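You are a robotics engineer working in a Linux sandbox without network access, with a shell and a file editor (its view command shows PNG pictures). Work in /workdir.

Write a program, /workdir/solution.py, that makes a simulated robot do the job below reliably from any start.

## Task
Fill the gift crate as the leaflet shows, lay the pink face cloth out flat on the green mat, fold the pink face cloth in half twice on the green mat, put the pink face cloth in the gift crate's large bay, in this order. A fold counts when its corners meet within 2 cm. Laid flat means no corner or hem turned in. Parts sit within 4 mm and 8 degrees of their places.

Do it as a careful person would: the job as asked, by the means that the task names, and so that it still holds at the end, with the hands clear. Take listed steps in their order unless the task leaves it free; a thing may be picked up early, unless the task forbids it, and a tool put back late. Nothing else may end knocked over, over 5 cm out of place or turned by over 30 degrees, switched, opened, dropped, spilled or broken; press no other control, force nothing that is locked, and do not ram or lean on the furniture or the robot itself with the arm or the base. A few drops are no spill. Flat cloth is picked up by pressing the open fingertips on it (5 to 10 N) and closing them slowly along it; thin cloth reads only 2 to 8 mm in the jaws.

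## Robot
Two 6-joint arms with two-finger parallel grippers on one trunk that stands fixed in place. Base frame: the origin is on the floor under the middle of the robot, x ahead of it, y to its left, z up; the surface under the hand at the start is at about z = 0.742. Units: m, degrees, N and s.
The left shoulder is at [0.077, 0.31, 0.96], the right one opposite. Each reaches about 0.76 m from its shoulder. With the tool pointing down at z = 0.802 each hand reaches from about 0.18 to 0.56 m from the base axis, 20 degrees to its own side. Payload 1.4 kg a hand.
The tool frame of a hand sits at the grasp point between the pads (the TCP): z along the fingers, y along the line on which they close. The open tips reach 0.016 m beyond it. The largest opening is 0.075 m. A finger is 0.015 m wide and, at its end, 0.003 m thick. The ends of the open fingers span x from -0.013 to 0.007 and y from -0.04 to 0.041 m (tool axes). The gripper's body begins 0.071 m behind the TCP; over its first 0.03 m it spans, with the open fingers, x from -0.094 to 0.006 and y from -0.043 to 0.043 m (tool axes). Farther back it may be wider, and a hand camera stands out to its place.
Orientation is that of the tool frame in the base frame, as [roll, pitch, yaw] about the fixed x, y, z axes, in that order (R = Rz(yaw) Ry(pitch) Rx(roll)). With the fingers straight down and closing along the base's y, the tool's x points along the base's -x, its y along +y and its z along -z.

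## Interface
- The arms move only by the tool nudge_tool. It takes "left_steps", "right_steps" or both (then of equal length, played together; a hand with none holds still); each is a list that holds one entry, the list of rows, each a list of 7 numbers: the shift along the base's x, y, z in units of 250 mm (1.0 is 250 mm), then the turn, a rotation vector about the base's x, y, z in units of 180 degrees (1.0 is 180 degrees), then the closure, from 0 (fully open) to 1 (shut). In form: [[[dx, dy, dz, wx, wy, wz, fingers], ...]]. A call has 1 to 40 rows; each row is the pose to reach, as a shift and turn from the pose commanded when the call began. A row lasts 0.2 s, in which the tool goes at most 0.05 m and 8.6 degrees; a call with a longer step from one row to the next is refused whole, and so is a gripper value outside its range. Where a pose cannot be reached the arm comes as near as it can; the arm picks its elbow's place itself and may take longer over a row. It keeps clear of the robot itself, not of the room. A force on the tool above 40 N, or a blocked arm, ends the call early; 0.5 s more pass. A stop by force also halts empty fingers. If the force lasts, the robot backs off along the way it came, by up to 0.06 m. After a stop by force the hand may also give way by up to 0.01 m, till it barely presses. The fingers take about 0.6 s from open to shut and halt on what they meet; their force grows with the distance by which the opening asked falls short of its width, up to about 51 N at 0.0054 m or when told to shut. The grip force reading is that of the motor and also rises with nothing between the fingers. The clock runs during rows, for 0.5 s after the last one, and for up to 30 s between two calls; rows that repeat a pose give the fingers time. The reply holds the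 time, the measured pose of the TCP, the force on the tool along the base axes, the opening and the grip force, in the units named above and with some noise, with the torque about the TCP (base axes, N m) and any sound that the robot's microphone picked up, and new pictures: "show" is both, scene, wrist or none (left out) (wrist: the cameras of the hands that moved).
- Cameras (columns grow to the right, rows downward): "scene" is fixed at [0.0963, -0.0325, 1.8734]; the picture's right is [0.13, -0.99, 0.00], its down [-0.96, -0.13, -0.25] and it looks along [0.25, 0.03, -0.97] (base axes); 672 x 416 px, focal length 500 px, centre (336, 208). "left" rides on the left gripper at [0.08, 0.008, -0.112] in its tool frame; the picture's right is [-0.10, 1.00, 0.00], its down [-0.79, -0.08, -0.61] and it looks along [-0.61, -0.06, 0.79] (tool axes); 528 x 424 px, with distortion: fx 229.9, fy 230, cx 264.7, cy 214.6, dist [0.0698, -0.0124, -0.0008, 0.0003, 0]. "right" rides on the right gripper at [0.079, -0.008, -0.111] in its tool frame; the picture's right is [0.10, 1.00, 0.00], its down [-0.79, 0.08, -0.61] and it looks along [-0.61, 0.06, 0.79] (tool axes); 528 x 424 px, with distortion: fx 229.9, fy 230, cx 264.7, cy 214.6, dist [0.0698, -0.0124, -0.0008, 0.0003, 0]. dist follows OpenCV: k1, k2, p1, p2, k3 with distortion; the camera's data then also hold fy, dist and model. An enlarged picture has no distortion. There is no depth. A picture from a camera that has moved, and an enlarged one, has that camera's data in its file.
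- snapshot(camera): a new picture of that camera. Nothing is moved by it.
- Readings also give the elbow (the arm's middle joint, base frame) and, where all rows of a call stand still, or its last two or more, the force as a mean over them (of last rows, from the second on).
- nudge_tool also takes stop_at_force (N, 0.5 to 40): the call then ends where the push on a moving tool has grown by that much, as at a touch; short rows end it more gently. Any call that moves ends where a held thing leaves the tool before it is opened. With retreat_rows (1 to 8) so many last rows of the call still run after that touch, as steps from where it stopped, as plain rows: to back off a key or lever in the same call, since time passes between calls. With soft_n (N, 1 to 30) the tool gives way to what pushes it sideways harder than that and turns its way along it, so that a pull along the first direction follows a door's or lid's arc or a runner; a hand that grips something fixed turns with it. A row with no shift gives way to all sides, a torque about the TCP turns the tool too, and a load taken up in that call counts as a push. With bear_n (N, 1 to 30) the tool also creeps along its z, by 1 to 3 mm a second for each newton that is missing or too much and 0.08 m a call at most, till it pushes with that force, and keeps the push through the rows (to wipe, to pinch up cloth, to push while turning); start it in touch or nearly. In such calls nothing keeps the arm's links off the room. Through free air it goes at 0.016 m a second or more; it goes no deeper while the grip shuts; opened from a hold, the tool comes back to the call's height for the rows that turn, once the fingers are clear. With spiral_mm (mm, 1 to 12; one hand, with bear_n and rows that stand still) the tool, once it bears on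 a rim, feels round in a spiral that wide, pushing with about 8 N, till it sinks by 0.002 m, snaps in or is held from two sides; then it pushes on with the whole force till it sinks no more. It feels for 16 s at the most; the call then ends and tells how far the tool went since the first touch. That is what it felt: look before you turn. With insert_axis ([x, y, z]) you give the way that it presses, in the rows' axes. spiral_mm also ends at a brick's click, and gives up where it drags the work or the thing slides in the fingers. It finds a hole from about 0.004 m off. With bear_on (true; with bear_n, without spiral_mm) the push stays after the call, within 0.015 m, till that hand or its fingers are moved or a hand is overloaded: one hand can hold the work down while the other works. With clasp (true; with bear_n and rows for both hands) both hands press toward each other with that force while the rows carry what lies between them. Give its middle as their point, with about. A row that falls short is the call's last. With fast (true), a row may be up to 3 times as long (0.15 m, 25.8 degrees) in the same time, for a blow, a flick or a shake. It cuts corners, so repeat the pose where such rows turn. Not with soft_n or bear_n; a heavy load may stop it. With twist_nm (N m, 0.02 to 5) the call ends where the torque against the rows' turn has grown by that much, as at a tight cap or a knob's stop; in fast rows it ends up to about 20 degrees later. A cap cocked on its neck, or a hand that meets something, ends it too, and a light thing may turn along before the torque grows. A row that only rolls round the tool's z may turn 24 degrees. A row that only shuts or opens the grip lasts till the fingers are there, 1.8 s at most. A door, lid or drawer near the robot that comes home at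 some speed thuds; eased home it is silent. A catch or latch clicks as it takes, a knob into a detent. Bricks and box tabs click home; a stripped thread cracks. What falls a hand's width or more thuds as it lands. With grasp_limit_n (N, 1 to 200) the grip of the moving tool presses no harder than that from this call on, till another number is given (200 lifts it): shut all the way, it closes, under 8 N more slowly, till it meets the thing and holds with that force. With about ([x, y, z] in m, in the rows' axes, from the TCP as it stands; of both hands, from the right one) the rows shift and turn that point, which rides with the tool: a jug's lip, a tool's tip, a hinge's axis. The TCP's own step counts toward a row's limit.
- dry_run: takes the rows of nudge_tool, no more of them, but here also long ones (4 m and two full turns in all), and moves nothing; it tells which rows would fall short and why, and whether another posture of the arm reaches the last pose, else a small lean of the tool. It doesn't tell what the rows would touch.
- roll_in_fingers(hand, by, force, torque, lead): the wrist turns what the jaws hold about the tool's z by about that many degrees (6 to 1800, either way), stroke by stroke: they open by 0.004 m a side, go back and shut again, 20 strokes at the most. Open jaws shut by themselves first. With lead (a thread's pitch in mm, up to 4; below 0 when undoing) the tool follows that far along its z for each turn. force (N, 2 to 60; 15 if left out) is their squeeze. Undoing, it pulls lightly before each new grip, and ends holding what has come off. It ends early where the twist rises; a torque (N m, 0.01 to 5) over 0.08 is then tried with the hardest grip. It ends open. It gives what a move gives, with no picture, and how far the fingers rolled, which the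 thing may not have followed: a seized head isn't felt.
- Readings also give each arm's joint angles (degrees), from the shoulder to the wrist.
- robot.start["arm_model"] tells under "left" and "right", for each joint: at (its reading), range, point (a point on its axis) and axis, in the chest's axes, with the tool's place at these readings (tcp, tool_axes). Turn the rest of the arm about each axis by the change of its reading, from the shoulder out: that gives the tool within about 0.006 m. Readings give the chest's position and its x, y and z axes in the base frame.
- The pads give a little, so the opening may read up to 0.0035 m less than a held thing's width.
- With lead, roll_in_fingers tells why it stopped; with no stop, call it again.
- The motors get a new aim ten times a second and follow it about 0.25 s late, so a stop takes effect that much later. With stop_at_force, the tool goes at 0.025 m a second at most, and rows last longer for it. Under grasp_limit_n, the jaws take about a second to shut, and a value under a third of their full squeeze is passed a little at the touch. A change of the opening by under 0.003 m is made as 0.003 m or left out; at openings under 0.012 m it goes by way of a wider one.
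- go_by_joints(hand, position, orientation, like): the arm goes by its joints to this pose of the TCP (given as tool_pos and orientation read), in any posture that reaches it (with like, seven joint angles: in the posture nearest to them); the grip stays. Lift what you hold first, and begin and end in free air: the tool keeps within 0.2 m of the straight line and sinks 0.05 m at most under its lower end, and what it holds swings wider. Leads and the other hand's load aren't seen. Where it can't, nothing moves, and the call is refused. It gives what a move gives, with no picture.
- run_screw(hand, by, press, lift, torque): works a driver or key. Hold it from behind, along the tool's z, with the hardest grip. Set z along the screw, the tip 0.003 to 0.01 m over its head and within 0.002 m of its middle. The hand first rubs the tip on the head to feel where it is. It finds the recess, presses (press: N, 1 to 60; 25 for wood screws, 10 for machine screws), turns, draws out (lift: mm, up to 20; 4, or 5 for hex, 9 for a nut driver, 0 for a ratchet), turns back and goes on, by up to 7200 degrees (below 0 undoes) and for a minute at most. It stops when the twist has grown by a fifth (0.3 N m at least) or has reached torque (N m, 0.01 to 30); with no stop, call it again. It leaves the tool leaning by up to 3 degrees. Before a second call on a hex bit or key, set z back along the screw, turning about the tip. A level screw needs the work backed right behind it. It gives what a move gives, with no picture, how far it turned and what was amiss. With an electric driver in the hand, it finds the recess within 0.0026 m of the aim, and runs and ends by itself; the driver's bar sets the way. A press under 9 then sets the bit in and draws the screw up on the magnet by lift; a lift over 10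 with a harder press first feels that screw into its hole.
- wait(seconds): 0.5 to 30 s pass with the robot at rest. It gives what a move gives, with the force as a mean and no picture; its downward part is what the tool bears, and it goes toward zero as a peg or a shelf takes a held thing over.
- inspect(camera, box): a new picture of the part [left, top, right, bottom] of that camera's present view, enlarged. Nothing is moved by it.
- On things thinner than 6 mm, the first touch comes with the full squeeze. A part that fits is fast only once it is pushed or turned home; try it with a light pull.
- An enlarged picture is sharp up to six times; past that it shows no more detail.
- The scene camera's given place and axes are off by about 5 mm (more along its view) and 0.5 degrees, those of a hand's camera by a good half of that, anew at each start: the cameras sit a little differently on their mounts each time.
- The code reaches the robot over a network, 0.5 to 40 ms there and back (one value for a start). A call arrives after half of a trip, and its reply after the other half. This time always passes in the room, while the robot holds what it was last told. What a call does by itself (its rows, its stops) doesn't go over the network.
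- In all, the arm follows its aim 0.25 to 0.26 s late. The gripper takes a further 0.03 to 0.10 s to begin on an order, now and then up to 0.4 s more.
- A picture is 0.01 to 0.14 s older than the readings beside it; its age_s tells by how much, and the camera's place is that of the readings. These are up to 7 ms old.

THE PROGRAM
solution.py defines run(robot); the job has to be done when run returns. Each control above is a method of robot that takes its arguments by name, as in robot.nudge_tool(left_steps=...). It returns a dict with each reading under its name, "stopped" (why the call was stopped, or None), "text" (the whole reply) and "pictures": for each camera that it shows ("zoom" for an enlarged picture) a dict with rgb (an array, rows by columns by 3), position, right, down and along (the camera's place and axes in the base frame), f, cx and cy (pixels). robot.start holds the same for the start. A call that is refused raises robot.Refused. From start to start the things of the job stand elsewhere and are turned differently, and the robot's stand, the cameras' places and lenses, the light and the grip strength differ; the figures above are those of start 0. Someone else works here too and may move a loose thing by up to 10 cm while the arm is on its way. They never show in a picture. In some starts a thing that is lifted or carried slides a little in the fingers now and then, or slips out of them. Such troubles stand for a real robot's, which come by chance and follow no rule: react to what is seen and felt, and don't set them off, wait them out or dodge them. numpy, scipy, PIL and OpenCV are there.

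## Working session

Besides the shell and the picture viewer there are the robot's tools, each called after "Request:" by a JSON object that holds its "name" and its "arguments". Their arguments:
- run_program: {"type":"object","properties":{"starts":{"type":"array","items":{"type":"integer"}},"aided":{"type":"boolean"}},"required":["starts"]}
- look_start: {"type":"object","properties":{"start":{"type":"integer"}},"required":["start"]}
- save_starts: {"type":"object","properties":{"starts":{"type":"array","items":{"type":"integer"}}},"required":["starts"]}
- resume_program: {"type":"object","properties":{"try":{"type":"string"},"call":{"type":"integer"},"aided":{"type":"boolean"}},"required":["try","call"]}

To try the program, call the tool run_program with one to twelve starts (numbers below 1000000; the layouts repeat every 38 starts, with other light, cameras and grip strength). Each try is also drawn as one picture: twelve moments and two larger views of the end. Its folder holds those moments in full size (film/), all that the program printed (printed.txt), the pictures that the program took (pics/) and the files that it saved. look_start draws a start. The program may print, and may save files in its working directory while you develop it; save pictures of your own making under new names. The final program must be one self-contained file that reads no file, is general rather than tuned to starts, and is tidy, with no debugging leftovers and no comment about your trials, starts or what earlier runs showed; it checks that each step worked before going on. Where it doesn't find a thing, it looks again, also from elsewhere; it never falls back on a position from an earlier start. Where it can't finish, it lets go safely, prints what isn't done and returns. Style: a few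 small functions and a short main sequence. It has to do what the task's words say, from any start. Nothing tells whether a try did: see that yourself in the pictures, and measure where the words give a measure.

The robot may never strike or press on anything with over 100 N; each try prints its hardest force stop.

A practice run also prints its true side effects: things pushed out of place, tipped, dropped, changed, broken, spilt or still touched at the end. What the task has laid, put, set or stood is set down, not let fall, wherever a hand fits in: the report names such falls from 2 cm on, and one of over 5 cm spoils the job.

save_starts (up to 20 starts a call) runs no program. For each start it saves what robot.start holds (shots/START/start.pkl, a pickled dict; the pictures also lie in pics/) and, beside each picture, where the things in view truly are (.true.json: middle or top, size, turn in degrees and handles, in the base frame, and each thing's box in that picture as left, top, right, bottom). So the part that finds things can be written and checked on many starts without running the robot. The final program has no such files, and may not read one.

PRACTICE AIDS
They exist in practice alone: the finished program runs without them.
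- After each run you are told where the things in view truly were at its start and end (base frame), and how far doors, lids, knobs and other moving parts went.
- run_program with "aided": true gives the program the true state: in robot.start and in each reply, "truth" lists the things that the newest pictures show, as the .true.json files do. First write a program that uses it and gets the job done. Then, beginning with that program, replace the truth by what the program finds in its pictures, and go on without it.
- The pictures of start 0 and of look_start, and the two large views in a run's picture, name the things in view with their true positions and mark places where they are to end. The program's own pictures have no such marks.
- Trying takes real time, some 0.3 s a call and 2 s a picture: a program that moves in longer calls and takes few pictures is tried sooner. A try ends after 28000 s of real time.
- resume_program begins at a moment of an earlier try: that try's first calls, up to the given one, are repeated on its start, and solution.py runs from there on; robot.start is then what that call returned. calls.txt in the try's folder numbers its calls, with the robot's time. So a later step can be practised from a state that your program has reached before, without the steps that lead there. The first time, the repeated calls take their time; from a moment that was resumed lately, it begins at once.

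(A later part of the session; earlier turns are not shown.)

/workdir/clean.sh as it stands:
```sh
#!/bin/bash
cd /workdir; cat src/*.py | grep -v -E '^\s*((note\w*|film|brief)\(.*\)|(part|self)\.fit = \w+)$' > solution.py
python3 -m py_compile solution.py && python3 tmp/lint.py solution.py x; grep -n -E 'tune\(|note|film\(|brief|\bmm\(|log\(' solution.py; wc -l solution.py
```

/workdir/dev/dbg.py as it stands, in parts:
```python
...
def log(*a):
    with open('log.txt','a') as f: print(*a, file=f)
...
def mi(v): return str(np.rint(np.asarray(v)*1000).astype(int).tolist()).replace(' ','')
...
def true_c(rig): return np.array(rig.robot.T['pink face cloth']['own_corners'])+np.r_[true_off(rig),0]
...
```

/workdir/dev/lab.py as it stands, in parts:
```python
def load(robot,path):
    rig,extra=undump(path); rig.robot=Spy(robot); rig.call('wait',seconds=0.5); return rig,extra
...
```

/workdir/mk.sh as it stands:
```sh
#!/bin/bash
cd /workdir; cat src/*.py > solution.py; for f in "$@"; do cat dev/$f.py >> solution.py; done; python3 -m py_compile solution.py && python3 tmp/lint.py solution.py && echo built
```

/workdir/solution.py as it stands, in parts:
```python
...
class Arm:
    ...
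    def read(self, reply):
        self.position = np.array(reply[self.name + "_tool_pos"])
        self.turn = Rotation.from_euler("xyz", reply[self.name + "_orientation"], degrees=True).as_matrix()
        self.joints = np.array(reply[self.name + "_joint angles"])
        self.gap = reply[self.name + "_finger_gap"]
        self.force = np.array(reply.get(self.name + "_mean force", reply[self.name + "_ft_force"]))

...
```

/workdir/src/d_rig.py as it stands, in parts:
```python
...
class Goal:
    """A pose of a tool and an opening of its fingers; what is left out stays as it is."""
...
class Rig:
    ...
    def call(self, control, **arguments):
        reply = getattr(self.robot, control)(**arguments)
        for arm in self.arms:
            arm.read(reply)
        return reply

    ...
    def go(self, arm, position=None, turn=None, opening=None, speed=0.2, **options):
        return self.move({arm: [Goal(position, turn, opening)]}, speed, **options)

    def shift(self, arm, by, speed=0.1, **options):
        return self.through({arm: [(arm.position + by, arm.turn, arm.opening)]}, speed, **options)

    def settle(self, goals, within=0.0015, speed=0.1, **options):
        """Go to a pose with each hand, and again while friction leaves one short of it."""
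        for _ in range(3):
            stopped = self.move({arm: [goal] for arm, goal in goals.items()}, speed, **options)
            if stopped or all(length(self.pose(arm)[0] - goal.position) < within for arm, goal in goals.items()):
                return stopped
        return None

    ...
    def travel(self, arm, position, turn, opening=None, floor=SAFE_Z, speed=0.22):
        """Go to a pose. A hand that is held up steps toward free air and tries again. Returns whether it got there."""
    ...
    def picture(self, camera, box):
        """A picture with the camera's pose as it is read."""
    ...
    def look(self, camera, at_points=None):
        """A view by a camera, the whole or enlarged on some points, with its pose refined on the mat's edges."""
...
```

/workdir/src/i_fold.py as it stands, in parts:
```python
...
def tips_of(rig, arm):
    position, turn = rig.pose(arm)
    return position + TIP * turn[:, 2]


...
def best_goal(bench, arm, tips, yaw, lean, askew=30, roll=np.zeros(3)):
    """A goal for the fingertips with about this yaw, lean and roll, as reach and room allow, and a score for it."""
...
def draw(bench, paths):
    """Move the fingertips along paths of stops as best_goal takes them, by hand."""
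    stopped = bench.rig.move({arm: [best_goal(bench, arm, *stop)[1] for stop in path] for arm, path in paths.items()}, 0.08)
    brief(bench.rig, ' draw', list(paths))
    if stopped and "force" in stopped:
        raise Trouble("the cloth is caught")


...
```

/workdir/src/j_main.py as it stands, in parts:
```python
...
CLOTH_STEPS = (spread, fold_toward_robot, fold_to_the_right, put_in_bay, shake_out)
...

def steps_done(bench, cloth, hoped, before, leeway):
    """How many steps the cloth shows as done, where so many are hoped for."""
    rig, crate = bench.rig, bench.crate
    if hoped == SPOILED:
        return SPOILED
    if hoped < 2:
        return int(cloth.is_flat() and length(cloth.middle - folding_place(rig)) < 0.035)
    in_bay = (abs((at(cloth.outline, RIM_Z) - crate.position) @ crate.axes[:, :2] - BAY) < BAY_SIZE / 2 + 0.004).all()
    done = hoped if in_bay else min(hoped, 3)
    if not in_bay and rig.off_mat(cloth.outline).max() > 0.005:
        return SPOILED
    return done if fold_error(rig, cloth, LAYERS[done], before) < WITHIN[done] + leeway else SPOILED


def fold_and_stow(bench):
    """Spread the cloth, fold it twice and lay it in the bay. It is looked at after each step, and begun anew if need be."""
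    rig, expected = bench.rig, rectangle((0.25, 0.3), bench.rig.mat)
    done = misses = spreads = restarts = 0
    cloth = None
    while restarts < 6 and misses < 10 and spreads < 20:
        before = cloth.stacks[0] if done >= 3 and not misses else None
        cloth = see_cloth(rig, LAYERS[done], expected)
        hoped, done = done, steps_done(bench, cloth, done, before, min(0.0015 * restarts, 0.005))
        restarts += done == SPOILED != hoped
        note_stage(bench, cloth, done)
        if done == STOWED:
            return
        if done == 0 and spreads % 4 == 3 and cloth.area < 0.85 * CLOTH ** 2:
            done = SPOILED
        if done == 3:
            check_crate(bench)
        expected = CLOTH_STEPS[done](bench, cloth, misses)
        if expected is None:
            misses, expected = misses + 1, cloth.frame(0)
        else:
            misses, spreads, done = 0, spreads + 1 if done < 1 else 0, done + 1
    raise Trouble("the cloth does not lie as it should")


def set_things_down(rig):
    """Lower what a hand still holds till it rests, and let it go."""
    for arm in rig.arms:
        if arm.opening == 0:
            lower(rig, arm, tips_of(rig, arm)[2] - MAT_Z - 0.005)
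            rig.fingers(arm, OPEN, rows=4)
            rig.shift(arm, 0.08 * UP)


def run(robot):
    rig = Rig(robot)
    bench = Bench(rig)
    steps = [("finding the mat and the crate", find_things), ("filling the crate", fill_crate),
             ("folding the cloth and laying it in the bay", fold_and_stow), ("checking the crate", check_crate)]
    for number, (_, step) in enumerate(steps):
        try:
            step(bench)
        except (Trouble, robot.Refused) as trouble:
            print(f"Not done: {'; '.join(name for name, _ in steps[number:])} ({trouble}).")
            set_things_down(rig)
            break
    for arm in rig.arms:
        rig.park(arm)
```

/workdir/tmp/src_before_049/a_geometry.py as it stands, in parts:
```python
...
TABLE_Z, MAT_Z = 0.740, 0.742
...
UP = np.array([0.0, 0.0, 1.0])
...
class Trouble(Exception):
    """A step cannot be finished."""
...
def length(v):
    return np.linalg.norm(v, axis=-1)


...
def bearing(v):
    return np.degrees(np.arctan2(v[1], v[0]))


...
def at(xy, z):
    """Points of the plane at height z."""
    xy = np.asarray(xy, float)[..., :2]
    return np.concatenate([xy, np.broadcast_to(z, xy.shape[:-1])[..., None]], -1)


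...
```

```bash
cd /workdir && grep -E "^ *(525|468|472|450) " runs/049_start{45,36,65,42}/calls.txt; cat > dev/x10.py <<'E'
def peek(rig,tag):
    v=rig.picture('right',[134,10,394,270]); rig.nobs=getattr(rig,'nobs',0)+1
    cv2.imwrite(f'w{rig.nobs:02d}_{tag}.jpg',cv2.resize(v.rgb[:,:,::-1].astype(np.uint8),(300,300),interpolation=cv2.INTER_AREA))
    t=rig.robot.T.get('pink face cloth'); c=true_c(rig); d=length(c[:,None,:2]-c[None,:,:2])
    log(f" PEEK {tag:6s} c1{mi(c[1]-[0,0,MAT_Z])} 2{mi(c[2]-c[1])} 3{mi(c[3]-c[1])} 0{mi(c[0]-c[1])} top {t['top_z']} MAX {d.max()*1000:.0f} tips {mi(tips_of(rig,rig.right)-c[1])} f{mi(rig.right.force/1000)}")
    return c
def pat(bench,corner,inward,depth,slide,z,opening=0.05):
    rig,arm,crate=bench.rig,bench.rig.right,bench.crate; ahead=-crate.axes[:,1]; out=crate.axes[:,0]
    log(f'PAT inward {inward} depth {depth} slide {slide} z {z} opening {opening}')
    tips=at(corner+(inward+opening/2)*out-depth*ahead,z)
    goal=best_goal(bench,arm,tips,bearing(out)-90,0,15)[1]
    rig.travel(arm,goal.position+0.05*UP,goal.turn,opening,floor=0.8); rig.look('right')
    rig.settle({arm:Goal(goal.position+0.025*UP,goal.turn)},0.002)
    rig.go(arm,goal.position,goal.turn,speed=0.04,stop_at_force=6); peek(rig,'down')
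    if slide: rig.shift(arm,slide*ahead,0.03); peek(rig,'slid')
    rig.shift(arm,0.05*UP,0.05); rig.call('wait',seconds=2); return peek(rig,'up')
FILES={}
for s,n in ((45,525),(36,468),(65,472),(42,450)):
    for l in open(f'/workdir/runs/049_start{s}/calls.txt'):
        if l.split()[0]==str(n): FILES[float(l.split()[1])]=f'049_start{s}/st{n}.pkl'
@guarded
def run(robot):
    f=FILES[min(FILES,key=lambda t:abs(t-robot.start['clock']))]; log('FROM',f)
    rig,(bench,cloth)=load(robot,'/workdir/runs/'+f); bench.rig=rig; c=peek(rig,'first')
    for kw in PLAN:
        c=pat(bench,c.mean(0),**kw)
PLAN=[dict(inward=0.015,depth=0.025,slide=0,z=0.757),dict(inward=0.015,depth=0.012,slide=0,z=0.755),dict(inward=0.015,depth=0.035,slide=0.008,z=0.76),dict(inward=0.015,depth=0.035,slide=0.02,z=0.763)]
E
./mk.sh dbg lab x10
```

```text
runs/049_start45/calls.txt:450 765.9 s inspect
runs/049_start45/calls.txt:468 801.9 s wait
runs/049_start45/calls.txt:472 807.2 s nudge_tool
runs/049_start45/calls.txt:525 879.4 s inspect
runs/049_start36/calls.txt:450 703.0 s nudge_tool
runs/049_start36/calls.txt:468 730.6 s inspect
runs/049_start36/calls.txt:472 735.7 s wait
runs/049_start65/calls.txt:450 725.5 s nudge_tool
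runs/049_start65/calls.txt:468 761.0 s nudge_tool
runs/049_start65/calls.txt:472 763.2 s inspect
runs/049_start42/calls.txt:450 717.4 s inspect
built
```

Request:
{"name": "resume_program", "arguments": {"try": "049_start36", "call": 468, "aided": true}}

```text
start 36: the program ran to its end; ended at 776 s after 46 calls; force stops 0; side effects: none; picture: runs/050_start36/film.png
truly, at the start (base frame, m): soap dish middle [0.271, 0.207, 0.751], turned -171.0 degrees; round soap middle [0.371, 0.202, 0.752], turned 106.0 degrees; bath oil vial middle [0.473, 0.188, 0.776], turned -17.0 degrees; salt jar middle [0.587, 0.25, 0.773], turned 62.0 degrees; pink face cloth middle [0.417, -0.034, 0.763], its own corners [[0.42, 0.031, 0.745], [0.362, -0.041, 0.745], [0.446, -0.171, 0.745], [0.498, 0.042, 0.747]], 35% lying open; green mat top [0.383, -0.075, 0.742], turned 90.0 degrees; gift crate's large bay top [0.402, -0.4, 0.745], turned 90.0 degrees; yellow cap middle [0.262, 0.391, 0.753], turned -90.0 degrees; green cap middle [0.303, 0.391, 0.753], turned -90.0 degrees; pink cap middle [0.262, 0.35, 0.753], turned -90.0 degrees; pink cap middle [0.344, 0.391, 0.753], turned -90.0 degrees; yellow cap middle [0.303, 0.35, 0.753], turned -90.0 degrees; green cap middle [0.344, 0.35, 0.753], turned -90.0 degrees; cap tray middle [0.303, 0.35, 0.744], turned -90.0 degrees; green cap middle [0.262, 0.309, 0.753], turned -90.0 degrees; yellow cap middle [0.303, 0.309, 0.753], turned -90.0 degrees
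truly, at the end (base frame, m): soap dish middle [0.263, -0.352, 0.769], turned -90.0 degrees; round soap middle [0.263, -0.353, 0.793], turned -135.0 degrees; bath oil vial middle [0.261, -0.419, 0.794], turned 73.0 degrees; salt jar middle [0.261, -0.466, 0.791], turned -93.0 degrees; pink face cloth middle [0.402, -0.425, 0.757], its own corners [[0.335, -0.477, 0.765], [0.335, -0.488, 0.748], [0.343, -0.491, 0.754], [0.34, -0.491, 0.761]], 26% lying open; green mat top [0.383, -0.075, 0.742], turned 90.0 degrees; gift crate's large bay top [0.401, -0.4, 0.745], turned 90.0 degrees; gift crate middle [0.357, -0.4, 0.756], turned -90.0 degrees; lavender soap middle [0.318, -0.595, 0.752], turned -86.0 degrees; charcoal soap middle [0.428, -0.6, 0.752], turned -95.0 degrees; brown soap box left side middle [0.366, -0.709, 0.741], turned to 0.0 degrees (shut 90.0, open 0.0); yellow cap middle [0.262, 0.391, 0.753], turned -90.0 degrees; mint lip balm middle [0.322, 0.704, 0.776], turned -40.0 degrees; green cap middle [0.303, 0.391, 0.753], turned -90.0 degrees; brown soap box left back ear middle [0.459, -0.709, 0.741], turned to 0.0 degrees (shut 90.0, open 0.0); lip balm display middle [0.413, 0.55, 0.782], turned -90.0 degrees
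truly, parts that move: brown soap box left side turns from 90 (shut) to 0 (open) degrees: 0 at the start, 0 to 0 on the way, 0 at the end; brown soap box left back ear turns from 90 (shut) to 0 (open) degrees: 0 at the start, 0 to 0 on the way, 0 at the end; brown soap box inner wall turns from 90 (shut) to 0 (open) degrees: 0 at the start, 0 to 0 on the way, 0 at the end; brown soap box wall top turns from 90 (shut) to 0 (open) degrees: 0 at the start, 0 to 0 on the way, 0 at the end; brown soap box front wall turns from 90 (shut) to 0 (open) degrees: -0 at the start, -0 to -0 on the way, -0 at the end; brown soap box back wall turns from 90 (shut) to 0 (open) degrees: -0 at the start, -0 to -0 on the way, -0 at the end
```

```bash
cd /workdir; cat runs/050_start36/log.txt | cut -c1-170
```

```text
FROM 049_start36/st468.pkl
 PEEK first  c1[332,-474,6] 2[8,-5,5] 3[5,-3,11] 0[1,12,16] top 0.779 MAX 18 tips [-35,-16,121] f[2,-2,0]
PAT inward 0.015 depth 0.025 slide 0 z 0.757 opening 0.05
 PEEK down   c1[332,-474,6] 2[8,-4,6] 3[5,-2,12] 0[1,13,12] top 0.78 MAX 18 tips [44,25,13] f[-2,1,4]
 PEEK up     c1[332,-474,6] 2[8,-5,6] 3[5,-3,11] 0[1,12,16] top 0.779 MAX 18 tips [46,25,60] f[0,0,-2]
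PAT inward 0.015 depth 0.012 slide 0 z 0.755 opening 0.05
 PEEK down   c1[333,-474,6] 2[7,-4,6] 3[4,-2,11] 0[0,11,11] top 0.78 MAX 17 tips [44,13,12] f[-2,1,3]
 PEEK up     c1[333,-474,6] 2[7,-5,6] 3[5,-4,12] 0[0,11,17] top 0.78 MAX 17 tips [46,11,59] f[0,0,-2]
PAT inward 0.015 depth 0.035 slide 0.008 z 0.76 opening 0.05
 PEEK down   c1[333,-474,7] 2[7,-5,6] 3[5,-2,15] 0[0,14,15] top 0.78 MAX 20 tips [43,36,11] f[-2,1,4]
 PEEK slid   c1[333,-474,7] 2[7,-6,6] 3[5,-2,15] 0[0,13,15] top 0.779 MAX 20 tips [43,33,12] f[-3,3,5]
 PEEK up     c1[334,-476,6] 2[8,-6,6] 3[5,-4,12] 0[1,10,17] top 0.779 MAX 17 tips [45,31,59] f[3,-1,-1]
PAT inward 0.015 depth 0.035 slide 0.02 z 0.763 opening 0.05
 PEEK down   c1[334,-476,6] 2[8,-6,6] 3[6,-3,14] 0[1,12,16] top 0.779 MAX 19 tips [42,34,16] f[0,0,3]
 PEEK slid   c1[337,-492,7] 2[8,-4,6] 3[5,-3,14] 0[1,12,15] top 0.779 MAX 17 tips [42,32,14] f[-2,3,3]
 PEEK up     c1[337,-493,6] 2[8,-3,6] 3[5,-3,13] 0[0,11,17] top 0.779 MAX 16 tips [43,31,61] f[1,0,-2]
```

```bash
cd /workdir; ./clean.sh; cat src/a_geometry.py; sed -n 110,230p src/b_view.py
```

```text
unused ['least_squares']
unused local search_profiles {'count'}
unused local finger_edge {'_outside'}
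unused local fold_toward_robot {'_misses'}
unused local fold_to_the_right {'_misses'}
unused local put_in_bay {'_misses'}
167:    r, g, b = np.moveaxis(np.log(np.maximum(rgb, 0) + 4), -1, 0)
2225 solution.py
"""Fill the gift crate, then spread the face cloth, fold it twice and lay it in the crate's large bay."""
import itertools
from dataclasses import dataclass, field, replace

import cv2
import numpy as np
from scipy import ndimage
from scipy.optimize import least_squares
from scipy.spatial.transform import Rotation

TABLE_Z, MAT_Z = 0.740, 0.742
MAT_SIZE = np.array([0.38, 0.41])
UP = np.array([0.0, 0.0, 1.0])
TIP = 0.016  # from the grasp point to the fingertips
OPEN = 0.075


class Trouble(Exception):
    """A step cannot be finished."""


# ---------------------------------------------------------------- geometry

def rot(vector):
    return cv2.Rodrigues(np.asarray(vector, float))[0]


def rotvec(matrix):
    return Rotation.from_matrix(matrix).as_rotvec()


def spin(degrees):
    return rot(np.radians(degrees) * UP)


def tipped(degrees):
    return rot([np.radians(degrees), 0, 0])


def towards(start, end):
    """The least turn that takes one direction to another."""
    normal = np.cross(start, end)
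    return rot(unit(normal) * np.arctan2(length(normal), start @ end))


def unit(v):
    return v / (np.linalg.norm(v, axis=-1, keepdims=True) + 1e-12)


def length(v):
    return np.linalg.norm(v, axis=-1)


def wrap(degrees, period=360.0):
    return (degrees + period / 2) % period - period / 2


def bearing(v):
    return np.degrees(np.arctan2(v[1], v[0]))


def heading(degrees):
    return np.array([np.cos(np.radians(degrees)), np.sin(np.radians(degrees))])


def level(axes):
    return spin(bearing(axes[:, 0]))


def at(xy, z):
    """Points of the plane at height z."""
    xy = np.asarray(xy, float)[..., :2]
    return np.concatenate([xy, np.broadcast_to(z, xy.shape[:-1])[..., None]], -1)


def fingers_down(yaw, lean=0.0):
    """Tool axes with the jaws level, the camera behind as seen along yaw, and the fingers leaning ahead."""
    return spin(yaw) @ rot([0, -np.radians(lean), 0]) @ np.diag([-1.0, 1.0, -1.0])


def rectangle(size, centre=(0, 0), yaw=0.0):
    """Corners, counterclockwise."""
    return np.array([[-1, -1], [1, -1], [1, 1], [-1, 1]]) * np.asarray(size) / 2 @ spin(yaw)[:2, :2].T + centre


def polyline(corners, count, closed=True):
    """Points along the sides of a polygon, each with its direction: an array (n, 2, 3)."""
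    ends = np.roll(corners, -1, 0) if closed else corners[1:]
    steps = (np.arange(count)[:, None] + 1) / (count + 1)
    return np.concatenate([np.stack([a + steps * (b - a), np.tile(unit(b - a), (count, 1))], 1)
                           for a, b in zip(corners, ends)])


def ring(centre, radius, count, first=0.0, last=360.0):
    """Points of a level circle, counterclockwise, each with its direction."""
    a = np.radians(first + (last - first) * (np.arange(count) + 0.5) / count)
    out = np.stack([np.cos(a), np.sin(a), 0 * a], 1)
    return np.stack([centre + radius * out, np.cross(UP, out)], 1)


def placed(edges, position, axes):
    moved = edges @ axes.T
    moved[:, 0] += position
    return moved



def is_black(c):
    return ramp(length(c[..., :2]), 0.3, 0.2) * ramp(c[..., 2], -0.7, -1.0)


def is_table(c):
    return ramp(length(c[..., :2]), 0.16, 0.1) * ramp(c[..., 2], -0.9, -0.6)


def is_ground(c):
    return np.maximum(is_table(c), is_green(c))


@dataclass
class Fit:
    """Parameters that lay an outline on a picture's edges."""
    x: np.ndarray
    information: np.ndarray
    seen: np.ndarray
    met: np.ndarray
    score: float

    @property
    def share(self):
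        return self.met.sum() / max(self.seen.sum(), 1)


def edge_profiles(view, pixels, normals, reach, judge):
    """How much each place along each normal looks like the wanted edge: (n, 2 * reach + 1)."""
    steps = np.arange(-reach - 4, reach + 5)
    line = pixels[:, None] + steps[:, None] * normals[:, None]
    side = normals[:, None, ::-1] * [1, -1]
    rgb = np.mean([view.sample(view.rgb, line + k * side) for k in (-2, -1, 0, 1, 2)], 0)
    rgb = ndimage.gaussian_filter1d(rgb, 0.7, axis=1)
    inside, outside = rgb[:, :-8], rgb[:, 8:]
    slope = length(rgb[:, 5:-3] - rgb[:, 3:-5]) / length(inside + outside + 20)
    visible = view.shows(line)
    visible = visible[:, :-8] & visible[:, 8:]
    return slope * judge(view.tint(inside), view.tint(outside)) * visible, visible[:, reach]


def fit_outline(view, outline, doubt, judge, contrast=0.03):
    """Lay outline(x) on the picture's edges, for x of about zero with the covariance doubt.

    outline(x) gives pairs of pixels, a point and its neighbour along the edge, with the inside to the left.
    judge(inside, outside) weighs an edge by the colours on its sides.
    """
    root, size = np.linalg.cholesky(doubt), len(doubt)
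    inverse = np.linalg.inv(root)

    def linearise(z):
        pairs = outline(root @ z)
        normals = outward_normals(pairs)
        slopes = [((outline(root @ (z + 0.01 * e))[:, 0] - pairs[:, 0]) * normals).sum(1) * 100 for e in np.eye(size)]
        return pairs[:, 0], normals, np.array(slopes).T

    def refined(z):
        for reach in (6, 4, 3):
            pixels, normals, slopes = linearise(z)
            strength, seen = edge_profiles(view, pixels, normals, reach, judge)
            peak = (strength * (1 - 0.4 * np.linspace(-1, 1, 2 * reach + 1) ** 2))[:, 1:-1].argmax(1) + 1
            before, best, after = (strength[np.arange(len(peak)), peak + k] for k in (-1, 0, 1))
            offset = peak - reach + np.clip((after - before) / (4 * best - 2 * (after + before) + 1e-9), -1, 1)
            trust = ramp(best, 0.4 * contrast, contrast) * (best >= 0.9 * np.maximum(before, after))
            step = np.zeros(size)
            for _ in range(6):
                miss = offset - slopes @ step
                weight = trust / (1 + (miss / (reach / 4)) ** 2) ** 2
                information = slopes.T @ (weight[:, None] * slopes) / 2
                step = np.linalg.solve(information + np.eye(size), slopes.T @ (weight * offset) / 2 - z)
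            z = z + step
        score = (trust / (1 + miss ** 2)).sum() / max(seen.sum(), 1) - 0.003 * z @ z
        return Fit(root @ z, inverse.T @ information @ inverse, seen, seen & (trust > 0.5) & (abs(miss) < 1.5), score)

    pixels, normals, slopes = linearise(np.zeros(size))
    usable = view.shows(pixels)
    if not usable.any():
        return Fit(np.zeros(size), np.zeros((size, size)), usable, usable, 0.0)
    reach = int(np.clip(3 * np.percentile(length(slopes[usable]), 80), 6, 90))
    strength = np.tanh(edge_profiles(view, pixels, normals, reach, judge)[0] / (2 * contrast))
    starts = [np.zeros(size)] + [search_profiles(strength, slopes, spread) for spread in (0.7, 1.3)]
    return max(map(refined, starts), key=lambda fit: fit.score * fit.seen.sum() ** 0.5)


def search_profiles(strength, slopes, spread):
    """The parameters (in standard deviations) under which most points lie on edges, by a narrowing random search."""
    random = np.random.default_rng(0)
    count, size = slopes.shape
    reach = strength.shape[1] // 2
    live = strength.max(1) > 0.2
    if live.sum() < 3:
        return np.zeros(size)
    every = 1 + live.sum() // 200
    strength, slopes = strength[live][::every], slopes[live][::every]
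    tries = random.normal(size=(3000, size)) * spread
    for blur in np.geomspace(max(reach * spread / 8, 1.2), 0.8, 8):
        wide = ndimage.gaussian_filter1d(ndimage.maximum_filter1d(strength, 2 * int(blur) + 1), blur / 2)
        wide[:, [0, -1]] = 0
        index = np.clip(np.rint(tries @ slopes.T).astype(int) + reach, 0, 2 * reach)
        score = wide[np.arange(len(wide)), index].sum(1) - 0.004 * len(wide) * (tries ** 2).sum(1)
        best = tries[np.argsort(-score)[:100]]
        jitter = np.linalg.inv(np.eye(size) * 4 + slopes.T @ slopes / len(slopes) * size / blur ** 2)
        tries = np.concatenate([best, np.repeat(best, 14, 0) + random.multivariate_normal(np.zeros(size), jitter, 1400)])
    return best[0]


def pixel_pairs(view, edges):
    return view.project(np.stack([edges[:, 0], edges[:, 0] + 0.001 * edges[:, 1]], 1))


def outward_normals(pairs):
    return unit(pairs[:, 1] - pairs[:, 0])[:, ::-1] * [-1, 1]
```

```bash
cd /workdir && cat src/e_things.py
```

```text
# ---------------------------------------------------------------- the crate and its contents

CRATE_SIZE, CRATE_WALL, RIM_Z, INSERT_Z = np.array([0.29, 0.2]), 0.0057, 0.772, 0.7665
BAY, BAY_SIZE, INSERT_EDGE = np.array([0.044, 0.0]), np.array([0.189, 0.189]), -0.0505
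POCKET, POCKET_SIZE = np.array([-0.0947, 0.0465]), (0.0584, 0.0868)
SMALL_HOLE, LARGE_HOLE, SEAT_Z = np.array([-0.0947, -0.0198]), np.array([-0.0947, -0.0668]), 0.758


def block(size, low, high, centre=(0, 0)):
    return np.concatenate([at(rectangle(size, centre), z) for z in (low, high)])


def bevelled(size, low, high, centre=(0, 0), bevel=0.0011):
    cuts = (((2, 0), 1), ((0, 2), 1), ((2, 2), 0))
    return np.concatenate([block(size - bevel * np.array(cut), low + bevel * k, high - bevel * k, centre) for cut, k in cuts])


def lathe(*profile):
    """A round body from pairs of radius and height."""
    return np.concatenate([ring(z * UP, r, 48)[:, 0] for r, z in profile])


def contours(view, pieces):
    """The outline of each convex piece, as points with directions, and which of them lie on that of the whole."""
    edges, step = [], max(np.ptp(view.project(np.concatenate(pieces)), axis=0).max() / 45, 1.5)
    for piece in pieces:
        corners = piece[cv2.convexHull(np.float32(view.project(piece)), returnPoints=False, clockwise=True)[:, 0]]
        sides = np.roll(corners, -1, 0) - corners
        starts = np.r_[0, np.cumsum(length(view.project(corners + sides) - view.project(corners)))]
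        side, part = np.divmod(np.interp(np.arange(step / 2, starts[-1], step), starts, np.arange(len(starts))), 1)
        side = side.astype(int)
        edges.append(np.stack([corners[side] + part[:, None] * sides[side], unit(sides[side])], 1))
    edges = np.concatenate(edges)
    pairs = pixel_pairs(view, edges)
    return edges, view.sample(view.covered(pieces, 0), pairs[:, 0] + 2 * outward_normals(pairs)) == 0


@dataclass(eq=False)
class Part:
    """A thing for the crate: its shape, its colours by height, the height to grip it, its place, and its foot's pose."""
    name: str
    size: tuple
    shape: list
    colours: list
    grip: float
    place: np.ndarray
    lid: tuple = None  # radius and height of a lid's lower rim
    position: np.ndarray = None
    axes: np.ndarray = field(default_factory=lambda: np.eye(3))

    @property
    def is_round(self):
        return self.size[0] == self.size[1]

    @property
    def is_lying(self):
        return abs(self.axes[2, 2]) < 0.7

    @property
    def pieces(self):
        return [piece @ self.axes.T + self.position for piece in self.shape]

    @property
    def heights(self):
        return np.concatenate(self.pieces)[:, 2]

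    @property
    def middle(self):
        return self.along(self.size[2] / 2)

    def along(self, height):
        """A point of its own upright axis."""
        return self.position + height * self.axes[:, 2]

    def posed(self, middle, axes):
        return replace(self, position=middle - self.size[2] / 2 * axes[:, 2], axes=axes)

    def colour(self, tint):
        return np.max([colour(tint) for colour, _ in self.colours], 0)

    def edge(self, inside, outside):
        darker = ramp(inside[..., 2] - outside[..., 2], 0.0, 0.3)
        return (0.5 + 0.5 * self.colour(inside)) * (1 - (0.9 - 0.6 * darker) * self.colour(outside))

    def outline(self, view, above=-1.0):
        """Its edges in a view, leaving out its foot up to a height; from near by, also the ridges on its top."""
        edges, outer = contours(view, self.pieces)
        height, eye = (edges[:, 0] - self.position) @ self.axes[:, 2], view.position - self.position
        ridges = (height > self.size[2] - 0.0015) & (eye @ self.axes[:, 2] > max(0.5 * length(eye), 0.05)) & (
            view.f / length(eye) > 1000)
        edges, eye = edges[(outer | ridges) & (height > above)], eye @ self.axes
        if self.lid and length(eye[:2]) > 0.035:
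            rim = ring(self.lid[1] * UP, self.lid[0], 24, bearing(eye) - 55, bearing(eye) + 55) * [[1], [-1]]
            edges = np.r_[edges, placed(rim, self.position, self.axes)]
        return edges

    def distance(self, points):
        """How far these points are from the body; below zero inside it."""
        local = (points - self.position) @ self.axes
        side = length(local[..., :2]) - self.size[0] / 2 if self.is_round else (
            abs(local[..., :2]) - np.divide(self.size[:2], 2)).max(-1)
        return np.maximum(side, abs(local[..., 2] - self.size[2] / 2) - self.size[2] / 2)


def leaflet_parts():
    """The parts in the leaflet's order."""
    dish = [bevelled((0.0558, 0.085), 0, 0.017)] + [bevelled((0.056, 0.0079), 0.015, 0.023, (0, 0.01286 * i)) for i in range(-3, 4)]
    soap = [lathe((0.0247, 0), (0.0255, 0.001), (0.026, 0.0025), (0.026, 0.0215), (0.0255, 0.023), (0.0247, 0.024))]
    vial = [lathe((0.011, 0), (0.0119, 0.001), (0.0119, 0.048), (0.007, 0.056)),
            lathe((0.0086, 0.055), (0.0086, 0.0715), (0.008, 0.072))]
    jar = [lathe((0.0202, 0), (0.021, 0.001), (0.021, 0.046), (0.0204, 0.047), (0.0204, 0.0645), (0.019, 0.066))]
    return [Part("soap dish", (0.056, 0.085, 0.023), dish, [(is_brown, (0.01, 0.02))], 0.0165, at(POCKET, SEAT_Z)),
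            Part("round soap", (0.052, 0.052, 0.024), soap, [(is_yellow, (0.008, 0.02))], 0.014, at(POCKET, SEAT_Z + 0.023)),
            Part("bath oil vial", (0.024, 0.024, 0.072), vial, [(is_brown, (0.006, 0.025, 0.045)), (is_black, (0.064,))],
                 0.036, at(SMALL_HOLE, SEAT_Z)),
            Part("salt jar", (0.042, 0.042, 0.066), jar, [(is_blue, (0.005, 0.015, 0.025, 0.035))], 0.04,
                 at(LARGE_HOLE, SEAT_Z), lid=(0.0206, 0.0523))]


def coloured(views, points, colours, foot=MAT_Z, reach=0):
    """The share of the views in which these colours show at their heights above each point, or so many cells from it."""
    sights = [(colour, *from_above(view, points, foot + height))
              for view in views for colour, heights in colours for height in heights]
    return (sum(seen * cv2.dilate(np.float32(seen * colour(tints)), disc(reach)) for colour, tints, seen in sights)
            / (sum(seen for _, _, seen in sights) + 0.2 * len(sights)))


def variances(spread):
    """The covariance of a pose that is in doubt by so many metres along, and degrees about, the base's axes."""
    return np.diag(np.r_[spread[:3], np.radians(spread[3:])] ** 2)


def fit_body(view, edges, position, axes, spread, judge):
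    """Lay a body's edges on a view. Gives its pose and the fit."""
    def moved(x):
        return position + x[:3], rot(x[3:]) @ axes

    local = placed(edges, -position @ axes, axes.T)
    fit = fit_outline(view, lambda x: pixel_pairs(view, placed(local, *moved(x))), variances(spread), judge)
    return *moved(fit.x), fit


def fit_part(view, part, spread, above=-1.0):
    """A part as it lies on its outline in a view, leaving out its foot up to a height, and the fit."""
    for scale in (1.0, 0.4):
        middle, axes, fit = fit_body(view, part.outline(view, above), part.middle, part.axes, scale * np.array(spread), part.edge)
        part = part.posed(middle, axes)
    return part, fit


def is_shown(view, part, fit):
    """Whether a fitted part has both its outline and its colour in a view."""
    pixels = view.project(part.position + np.mgrid[-3:4, -3:4, 0:8].reshape(3, -1).T * part.size / [9, 9, 7] @ part.axes.T)
    own = part.colour(view.tint(view.sample(view.rgb, pixels)))[view.shows(pixels)]
    return fit.seen.mean() > 0.3 and fit.share > 0.5 and len(own) > 40 and (own.mean() > 0.1 or fit.share > 0.75)


def spot(part, views, around, radius):
    """Find a standing part by its colours and its outline. Returns whether it was found."""
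    points = grid(around, radius, 0.004)
    evidence = coloured(views, points, part.colours)
    for _ in range(3):
        score, place, yaw = best_match(evidence, points, part.size[:2], [0] if part.is_round else np.arange(-90, 90, 7.5),
                                       0.016, part.is_round)
        guess = replace(part, position=at(place, TABLE_Z + 0.001), axes=spin(yaw))
        fits = [(view, *fit_part(view, guess, (0.007, 0.007, 0.001, 0.3, 0.3, 6))) for view in views]
        shown = [(fit.met.mean(), found) for view, found, fit in fits if is_shown(view, found, fit)]
        if score > 0.04 and len(shown) >= 0.5 * max(sum(fit.seen.mean() > 0.7 for _, _, fit in fits), 1):
            part.position = np.median([found.position for _, found in shown], 0)
            part.axes = max(shown, key=lambda pair: pair[0])[1].axes
            return True
        evidence[length(points - place) < 0.03] = 0
    return False


def colour_spots(part, views, around, radius):
    """The points in space round which the views agree best on a part's main colour."""
    points, heights = grid(around, radius, 0.004), TABLE_Z + np.arange(0.005, 0.08, 0.007)
    shares = np.array([coloured(views, points, [(part.colours[0][0], (0,))], z, 2) for z in heights]) ** 3
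    scores = ndimage.gaussian_filter(shares, (1, 3, 3)) - ndimage.gaussian_filter(shares, (1, 16, 16))
    peaks = np.argwhere((scores == ndimage.maximum_filter(scores, (23, 25, 25))) & (scores > 0.02))
    return [at(points[i, j], heights[k]) for k, i, j in sorted(peaks, key=lambda cell: -scores[tuple(cell)])[:3]]


def fit_in_views(views, part, spread):
    """A part as it lies on its outlines in several views, and a score for that."""
    weights, pull, score = np.linalg.inv(variances(spread)), np.zeros(6), 0.0
    for view in views:
        found, fit = fit_part(view, part, spread)
        if is_shown(view, found, fit):
            weight = fit.information @ np.linalg.inv(np.eye(6) + variances([0.002] * 3 + [1.5] * 3) @ fit.information)
            weights, score = weights + weight, score + fit.score / len(views)
            pull += weight @ np.r_[found.middle - part.middle, rotvec(found.axes @ part.axes.T)]
    move = np.linalg.solve(weights, pull)
    return part.posed(part.middle + move[:3], rot(move[3:]) @ part.axes), score


def colour_patch(view, part, place):
    """The pixels round a place that have a part's main colour."""
    scale = view.f / length(place - view.position)
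    mask = np.uint8(part.colours[0][0](view.tint(cv2.GaussianBlur(view.rgb, (0, 0), 0.0007 * scale))) > 0.5 + view.hidden)
    _, labels, _, centres = cv2.connectedComponentsWithStats(cv2.morphologyEx(mask, cv2.MORPH_OPEN, disc(0.001 * scale)))
    return np.argwhere((labels > 0) & (length(centres - view.project(place)) < 0.055 * scale)[labels])[:, ::-1]


def patches_middle(views, patches, place):
    """Where the lines of sight through the middles of these patches meet, near a place."""
    weights, pull = 1e-6 * np.eye(3), np.zeros(3)
    for view, patch in zip(views, patches):
        if len(patch) > 20:
            hull = cv2.moments(cv2.convexHull(np.float32(patch)))
            ray = unit(view.rays(np.array([hull["m10"], hull["m01"]]) / hull["m00"]))
            weight = (np.eye(3) - np.outer(ray, ray)) * hull["m00"] * (length(place - view.position) / view.f) ** 2
            weights, pull = weights + weight, pull + weight @ (view.position - place)
    return place + np.linalg.solve(weights, pull)


def pose_near(part, views, place):
    """Find how a part stands or lies whose main colour shows round a point. Returns whether it was found."""
    def rated(guess, spread):
        found, score = fit_in_views(views, guess, spread)
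        inside = [view.covered(found.pieces, 3)[patch[:, 1], patch[:, 0]].mean() for view, patch in zip(views, patches) if len(patch)]
        return found, score * ramp(np.mean(inside), 0.5, 0.9)

    for _ in range(2):
        patches = [colour_patch(view, part, place) for view in views]
        place = patches_middle(views, patches, place)
    if sum(len(patch) > 20 for patch in patches) < max(len(views) / 2, 1):
        return False
    counts = {0: 1, 40: 6, 90: 12, 180: 1} if part.is_round else {0: 12, 90: 12, 180: 12}
    turns = [spin(360 * i / count) @ tipped(tip) for tip, count in counts.items() for i in range(count)
             if part.is_round or tip == 90 or 2 * i < count]
    guesses = [replace(part, position=place - np.mean(part.colours[0][1]) * axes[:, 2], axes=axes) for axes in turns]
    for kept, spread in ((4, [0.006] * 3 + [12] * 3), (3, [0.004] * 3 + [6] * 3), (1, [0.002] * 3 + [1.5] * 3)):
        fits = sorted((rated(guess, spread) for guess in guesses), key=lambda fit: -fit[1] - 0.03 * fit[0].axes[2, 2])[:kept]
        guesses = [found for found, _ in fits]
    found, score = fits[0]
    if score > 0.52:
        part.position, part.axes = found.position, found.axes
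    return score > 0.52


def crate_edge(inside, outside):
    """The crate's top faces are lighter than its walls."""
    return is_wood(inside) * np.maximum(ramp(inside[..., 2] - outside[..., 2], 0.0, 0.1), 1 - is_wood(outside))


@dataclass
class Crate:
    """The crate's pose. Heights in its own frame are those above the floor of the room."""
    position: np.ndarray
    axes: np.ndarray

    def place(self, points):
        return self.position + (points - RIM_Z * UP) @ self.axes.T

    def beyond(self, points):
        """How far these points lie outside its walls, seen from above."""
        return (abs((points - self.position) @ self.axes)[..., :2] - CRATE_SIZE / 2).max(-1)

    def edges(self, view):
        """The edges that a view can show, each with its lighter face to the left."""
        def facing(edges):
            """Those whose wall, to their left, is turned to the camera."""
            return edges[(np.cross(UP, edges[:, 1]) * unit(eye - edges[:, 0])).sum(1) > 0.12]

        def hollow(z):
            return np.r_[polyline(at(rectangle(POCKET_SIZE, POCKET), z), 24), ring(at(SMALL_HOLE, z), 0.0129, 28),
                         ring(at(LARGE_HOLE, z), 0.0221, 44)]

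        eye, inner, turned = (view.position - self.place(np.zeros(3))) @ self.axes, CRATE_SIZE - 2 * CRATE_WALL, [[1], [-1]]
        rims = hollow(INSERT_Z) * turned
        rims[96:, 0, 2] -= 0.0013
        within = np.r_[rims, facing(hollow(SEAT_Z)),
                       polyline(at([[INSERT_EDGE, -0.09], [INSERT_EDGE, 0.09]], INSERT_Z), 40, False)]
        at_rim = within[:, 0] + (eye - within[:, 0]) * (RIM_Z - within[:, 0, 2:]) / (eye[2] - within[:, 0, 2:])
        edges = np.r_[within[(abs(at_rim[:, :2]) < inner / 2 - 0.002).all(1)],
                      polyline(at(rectangle(CRATE_SIZE), RIM_Z), 40), polyline(at(rectangle(inner)[::-1], RIM_Z), 40),
                      facing(polyline(at(rectangle(CRATE_SIZE), TABLE_Z), 40) * turned) * turned]
        return placed(edges, self.place(np.zeros(3)), self.axes)

    def fitted(self, view, spread):
        """The crate as it lies on a view's edges, and the fit."""
        position, axes, fit = fit_body(view, self.edges(view), self.position, self.axes, spread, crate_edge)
        return Crate(position, axes), fit


def spot_crate(views, around, radius):
    """Find the crate by its colour and its edges, or give None."""
    points = grid(around, radius, 0.006)
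    evidence = coloured(views, points, [(lambda tint: is_wood(tint) - is_ground(tint), (0.025,))])
    _, place, yaw = best_match(np.clip(2 * evidence, -1, 1), points, CRATE_SIZE, np.arange(-90, 90, 2.5), 0.02)
    fits = [Crate(at(place, RIM_Z), spin(yaw + half)).fitted(view, (0.01, 0.01, 0.001, 0.3, 0.3, 2.5))
            for half in (0, 180) for view in views]
    crate, fit = max(fits, key=lambda found: found[1].met.sum())
    return crate if fit.met.sum() > 60 and fit.share > 0.5 else None
```

```bash
cd /workdir && python3 - <<'E'
def sub(f,a,b,n=1):
    s=open(f).read(); assert s.count(a)==n,(f,a,s.count(a)); open(f,'w').write(s.replace(a,b))
sub('src/a_geometry.py','from scipy.optimize import least_squares\n','')
sub('src/b_view.py','''    count, size = slopes.shape
    reach = strength.shape[1] // 2
''','''    size, reach = slopes.shape[1], strength.shape[1] // 2
''')
sub('src/i_fold.py','''        raise Trouble("the cloth is caught")''','''        raise Caught''')
sub('src/i_fold.py','''@dataclass
class Pinch:''','''class Caught(Exception):
    """The cloth does not come along with the hands."""


@dataclass
class Pinch:''')
a=open('src/j_main.py').read(); i=a.index('def set_things_down'); j=a.index('def run(')
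blk=a[i:j]; a=a[:i]+a[j:]; k=a.index('def steps_done'); open('src/j_main.py','w').write(a[:k]+blk+a[k:])
sub('src/j_main.py','''        expected = CLOTH_STEPS[done](bench, cloth, misses)
''','''        try:
            expected = CLOTH_STEPS[done](bench, cloth, misses)
        except Caught:
            set_things_down(rig)
            expected = None
''')
sub('src/j_main.py','except (Trouble, robot.Refused) as trouble:','except Exception as trouble:')
E
for d in runs/04[789]_start*; do echo -n "${d#runs/}: "; grep -c "cloth has moved" $d/log.txt | tr '\n' ' '; grep -B1 "LOST" $d/log.txt | grep -v -E "LOST|^--" | cut -c1-50 | sed -E 's/ +/ /g; s/TEXT [0-9]+ nudge_tool (heard: thud \| )?stopped in row.*/slip/' | tr '\n' ';'; echo; done | cut -c1-200; ./clean.sh; sed -n '/^# -* the job/,$p' solution.py
```

```text
047_start1: 0  slip; slip;323 510 hover False [0.0, 0.0, 0.0] err [2.1, 2.;
047_start10: 0  59 103 hover True [15.7, 6.4, -0.1] err [3.3, 3; slip;
047_start12: 0  90 140 hover False [0.0, 0.0, 0.0] err [4.7, -7;
047_start13: 0  69 112 hover True [-5.1, 19.3, 4.0] err [-2.8, ;
047_start15: 0 
047_start17: 0 
047_start19: 0 
047_start21: 0  slip; slip;217 304 hover False [0.0, 0.0, 0.0] err [-38.1, ; slip;
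047_start22: 0  34 57 hover False [0.0, 0.0, 0.0] err [-72.3, ;
047_start23: 0 
047_start3: 0  slip; slip;
047_start8: 0 
048_start24: 0 
048_start25: 0 
048_start26: 0 
048_start27: 0 
048_start28: 0 
048_start29: 0 219 346 hover False [0.0, 0.0, 0.0] err [-3.7, -;
048_start30: 0 
048_start31: 0  53 84 hover False [0.0, 0.0, 0.0] err [16.7, 9; slip;
048_start32: 0  slip; slip;
048_start33: 0 
048_start34: 0  slip;
048_start35: 0 107 161 hover False [0.0, 0.0, 0.0] err [-75.8, ;
049_start36: 0 176 252 PLAN salt jar 15.9 left yaw 0 lean 20 ro;
049_start37: 0  slip;256 366 PLAN salt jar 17.9 right yaw 62 lean -0 ;
049_start42: 0 
049_start45: 0  slip;
049_start47: 0 133 192 PLAN bath oil vial 10.8 left yaw -0 lean;168 231 PLAN bath oil vial 10.5 left yaw -1 lean;234 321 PLAN bath oil vial 10.3 left yaw -8 lean;268 360 PLAN bath oil vial 10.3 left y
049_start51: 0 
049_start52: 0 196 298 PLAN salt jar 16.8 right yaw 31 lean -0 ;
049_start54: 0  30 45 PLAN soap dish 14.3 left yaw 1 lean -10 ;
049_start56: 0 189 292 PLAN salt jar 16.8 left yaw 10 lean 10 r;
049_start58: 0 
049_start65: 0  38 62 PLAN soap dish 7.8 left yaw 101 lean -0 ;
049_start73: 0  55 104 PLAN soap dish 13.7 right yaw -2 lean -0;122 203 PLAN round soap 17.3 left yaw 15 lean -0;
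unused []
unused local finger_edge {'_outside'}
unused local fold_toward_robot {'_misses'}
unused local fold_to_the_right {'_misses'}
unused local put_in_bay {'_misses'}
166:    r, g, b = np.moveaxis(np.log(np.maximum(rgb, 0) + 4), -1, 0)
2231 solution.py
# ---------------------------------------------------------------- the job

CLOTH_STEPS = (spread, fold_toward_robot, fold_to_the_right, put_in_bay, shake_out)
LAYERS = (1, 1, 2, 4, 4)  # of the cloth, after so many steps
WITHIN = {2: 0.02, 3: 0.018, 4: 0.0185}  # how far apart its corners may be seen then
STOWED, SPOILED = 4, -1


def set_things_down(rig):
    """Lower what a hand still holds till it rests, and let it go."""
    for arm in rig.arms:
        if arm.opening == 0:
            lower(rig, arm, tips_of(rig, arm)[2] - MAT_Z - 0.005)
            rig.fingers(arm, OPEN, rows=4)
            rig.shift(arm, 0.08 * UP)


def steps_done(bench, cloth, hoped, before, leeway):
    """How many steps the cloth shows as done, where so many are hoped for."""
    rig, crate = bench.rig, bench.crate
    if hoped == SPOILED:
        return SPOILED
    if hoped < 2:
        return int(cloth.is_flat() and length(cloth.middle - folding_place(rig)) < 0.035)
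    in_bay = (abs((at(cloth.outline, RIM_Z) - crate.position) @ crate.axes[:, :2] - BAY) < BAY_SIZE / 2 + 0.004).all()
    done = hoped if in_bay else min(hoped, 3)
    if not in_bay and rig.off_mat(cloth.outline).max() > 0.005:
        return SPOILED
    return done if fold_error(rig, cloth, LAYERS[done], before) < WITHIN[done] + leeway else SPOILED


def fold_and_stow(bench):
    """Spread the cloth, fold it twice and lay it in the bay. It is looked at after each step, and begun anew if need be."""
    rig, expected = bench.rig, rectangle((0.25, 0.3), bench.rig.mat)
    done = misses = spreads = restarts = 0
    cloth = None
    while restarts < 6 and misses < 10 and spreads < 20:
        before = cloth.stacks[0] if done >= 3 and not misses else None
        cloth = see_cloth(rig, LAYERS[done], expected)
        hoped, done = done, steps_done(bench, cloth, done, before, min(0.0015 * restarts, 0.005))
        restarts += done == SPOILED != hoped
        if done == STOWED:
            return
        if done == 0 and spreads % 4 == 3 and cloth.area < 0.85 * CLOTH ** 2:
            done = SPOILED
        if done == 3:
            check_crate(bench)
        try:
            expected = CLOTH_STEPS[done](bench, cloth, misses)
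        except Caught:
            set_things_down(rig)
            expected = None
        if expected is None:
            misses, expected = misses + 1, cloth.frame(0)
        else:
            misses, spreads, done = 0, spreads + 1 if done < 1 else 0, done + 1
    raise Trouble("the cloth does not lie as it should")


def run(robot):
    rig = Rig(robot)
    bench = Bench(rig)
    steps = [("finding the mat and the crate", find_things), ("filling the crate", fill_crate),
             ("folding the cloth and laying it in the bay", fold_and_stow), ("checking the crate", check_crate)]
    for number, (_, step) in enumerate(steps):
        try:
            step(bench)
        except Exception as trouble:
            print(f"Not done: {'; '.join(name for name, _ in steps[number:])} ({trouble}).")
            set_things_down(rig)
            break
    for arm in rig.arms:
        rig.park(arm)
```

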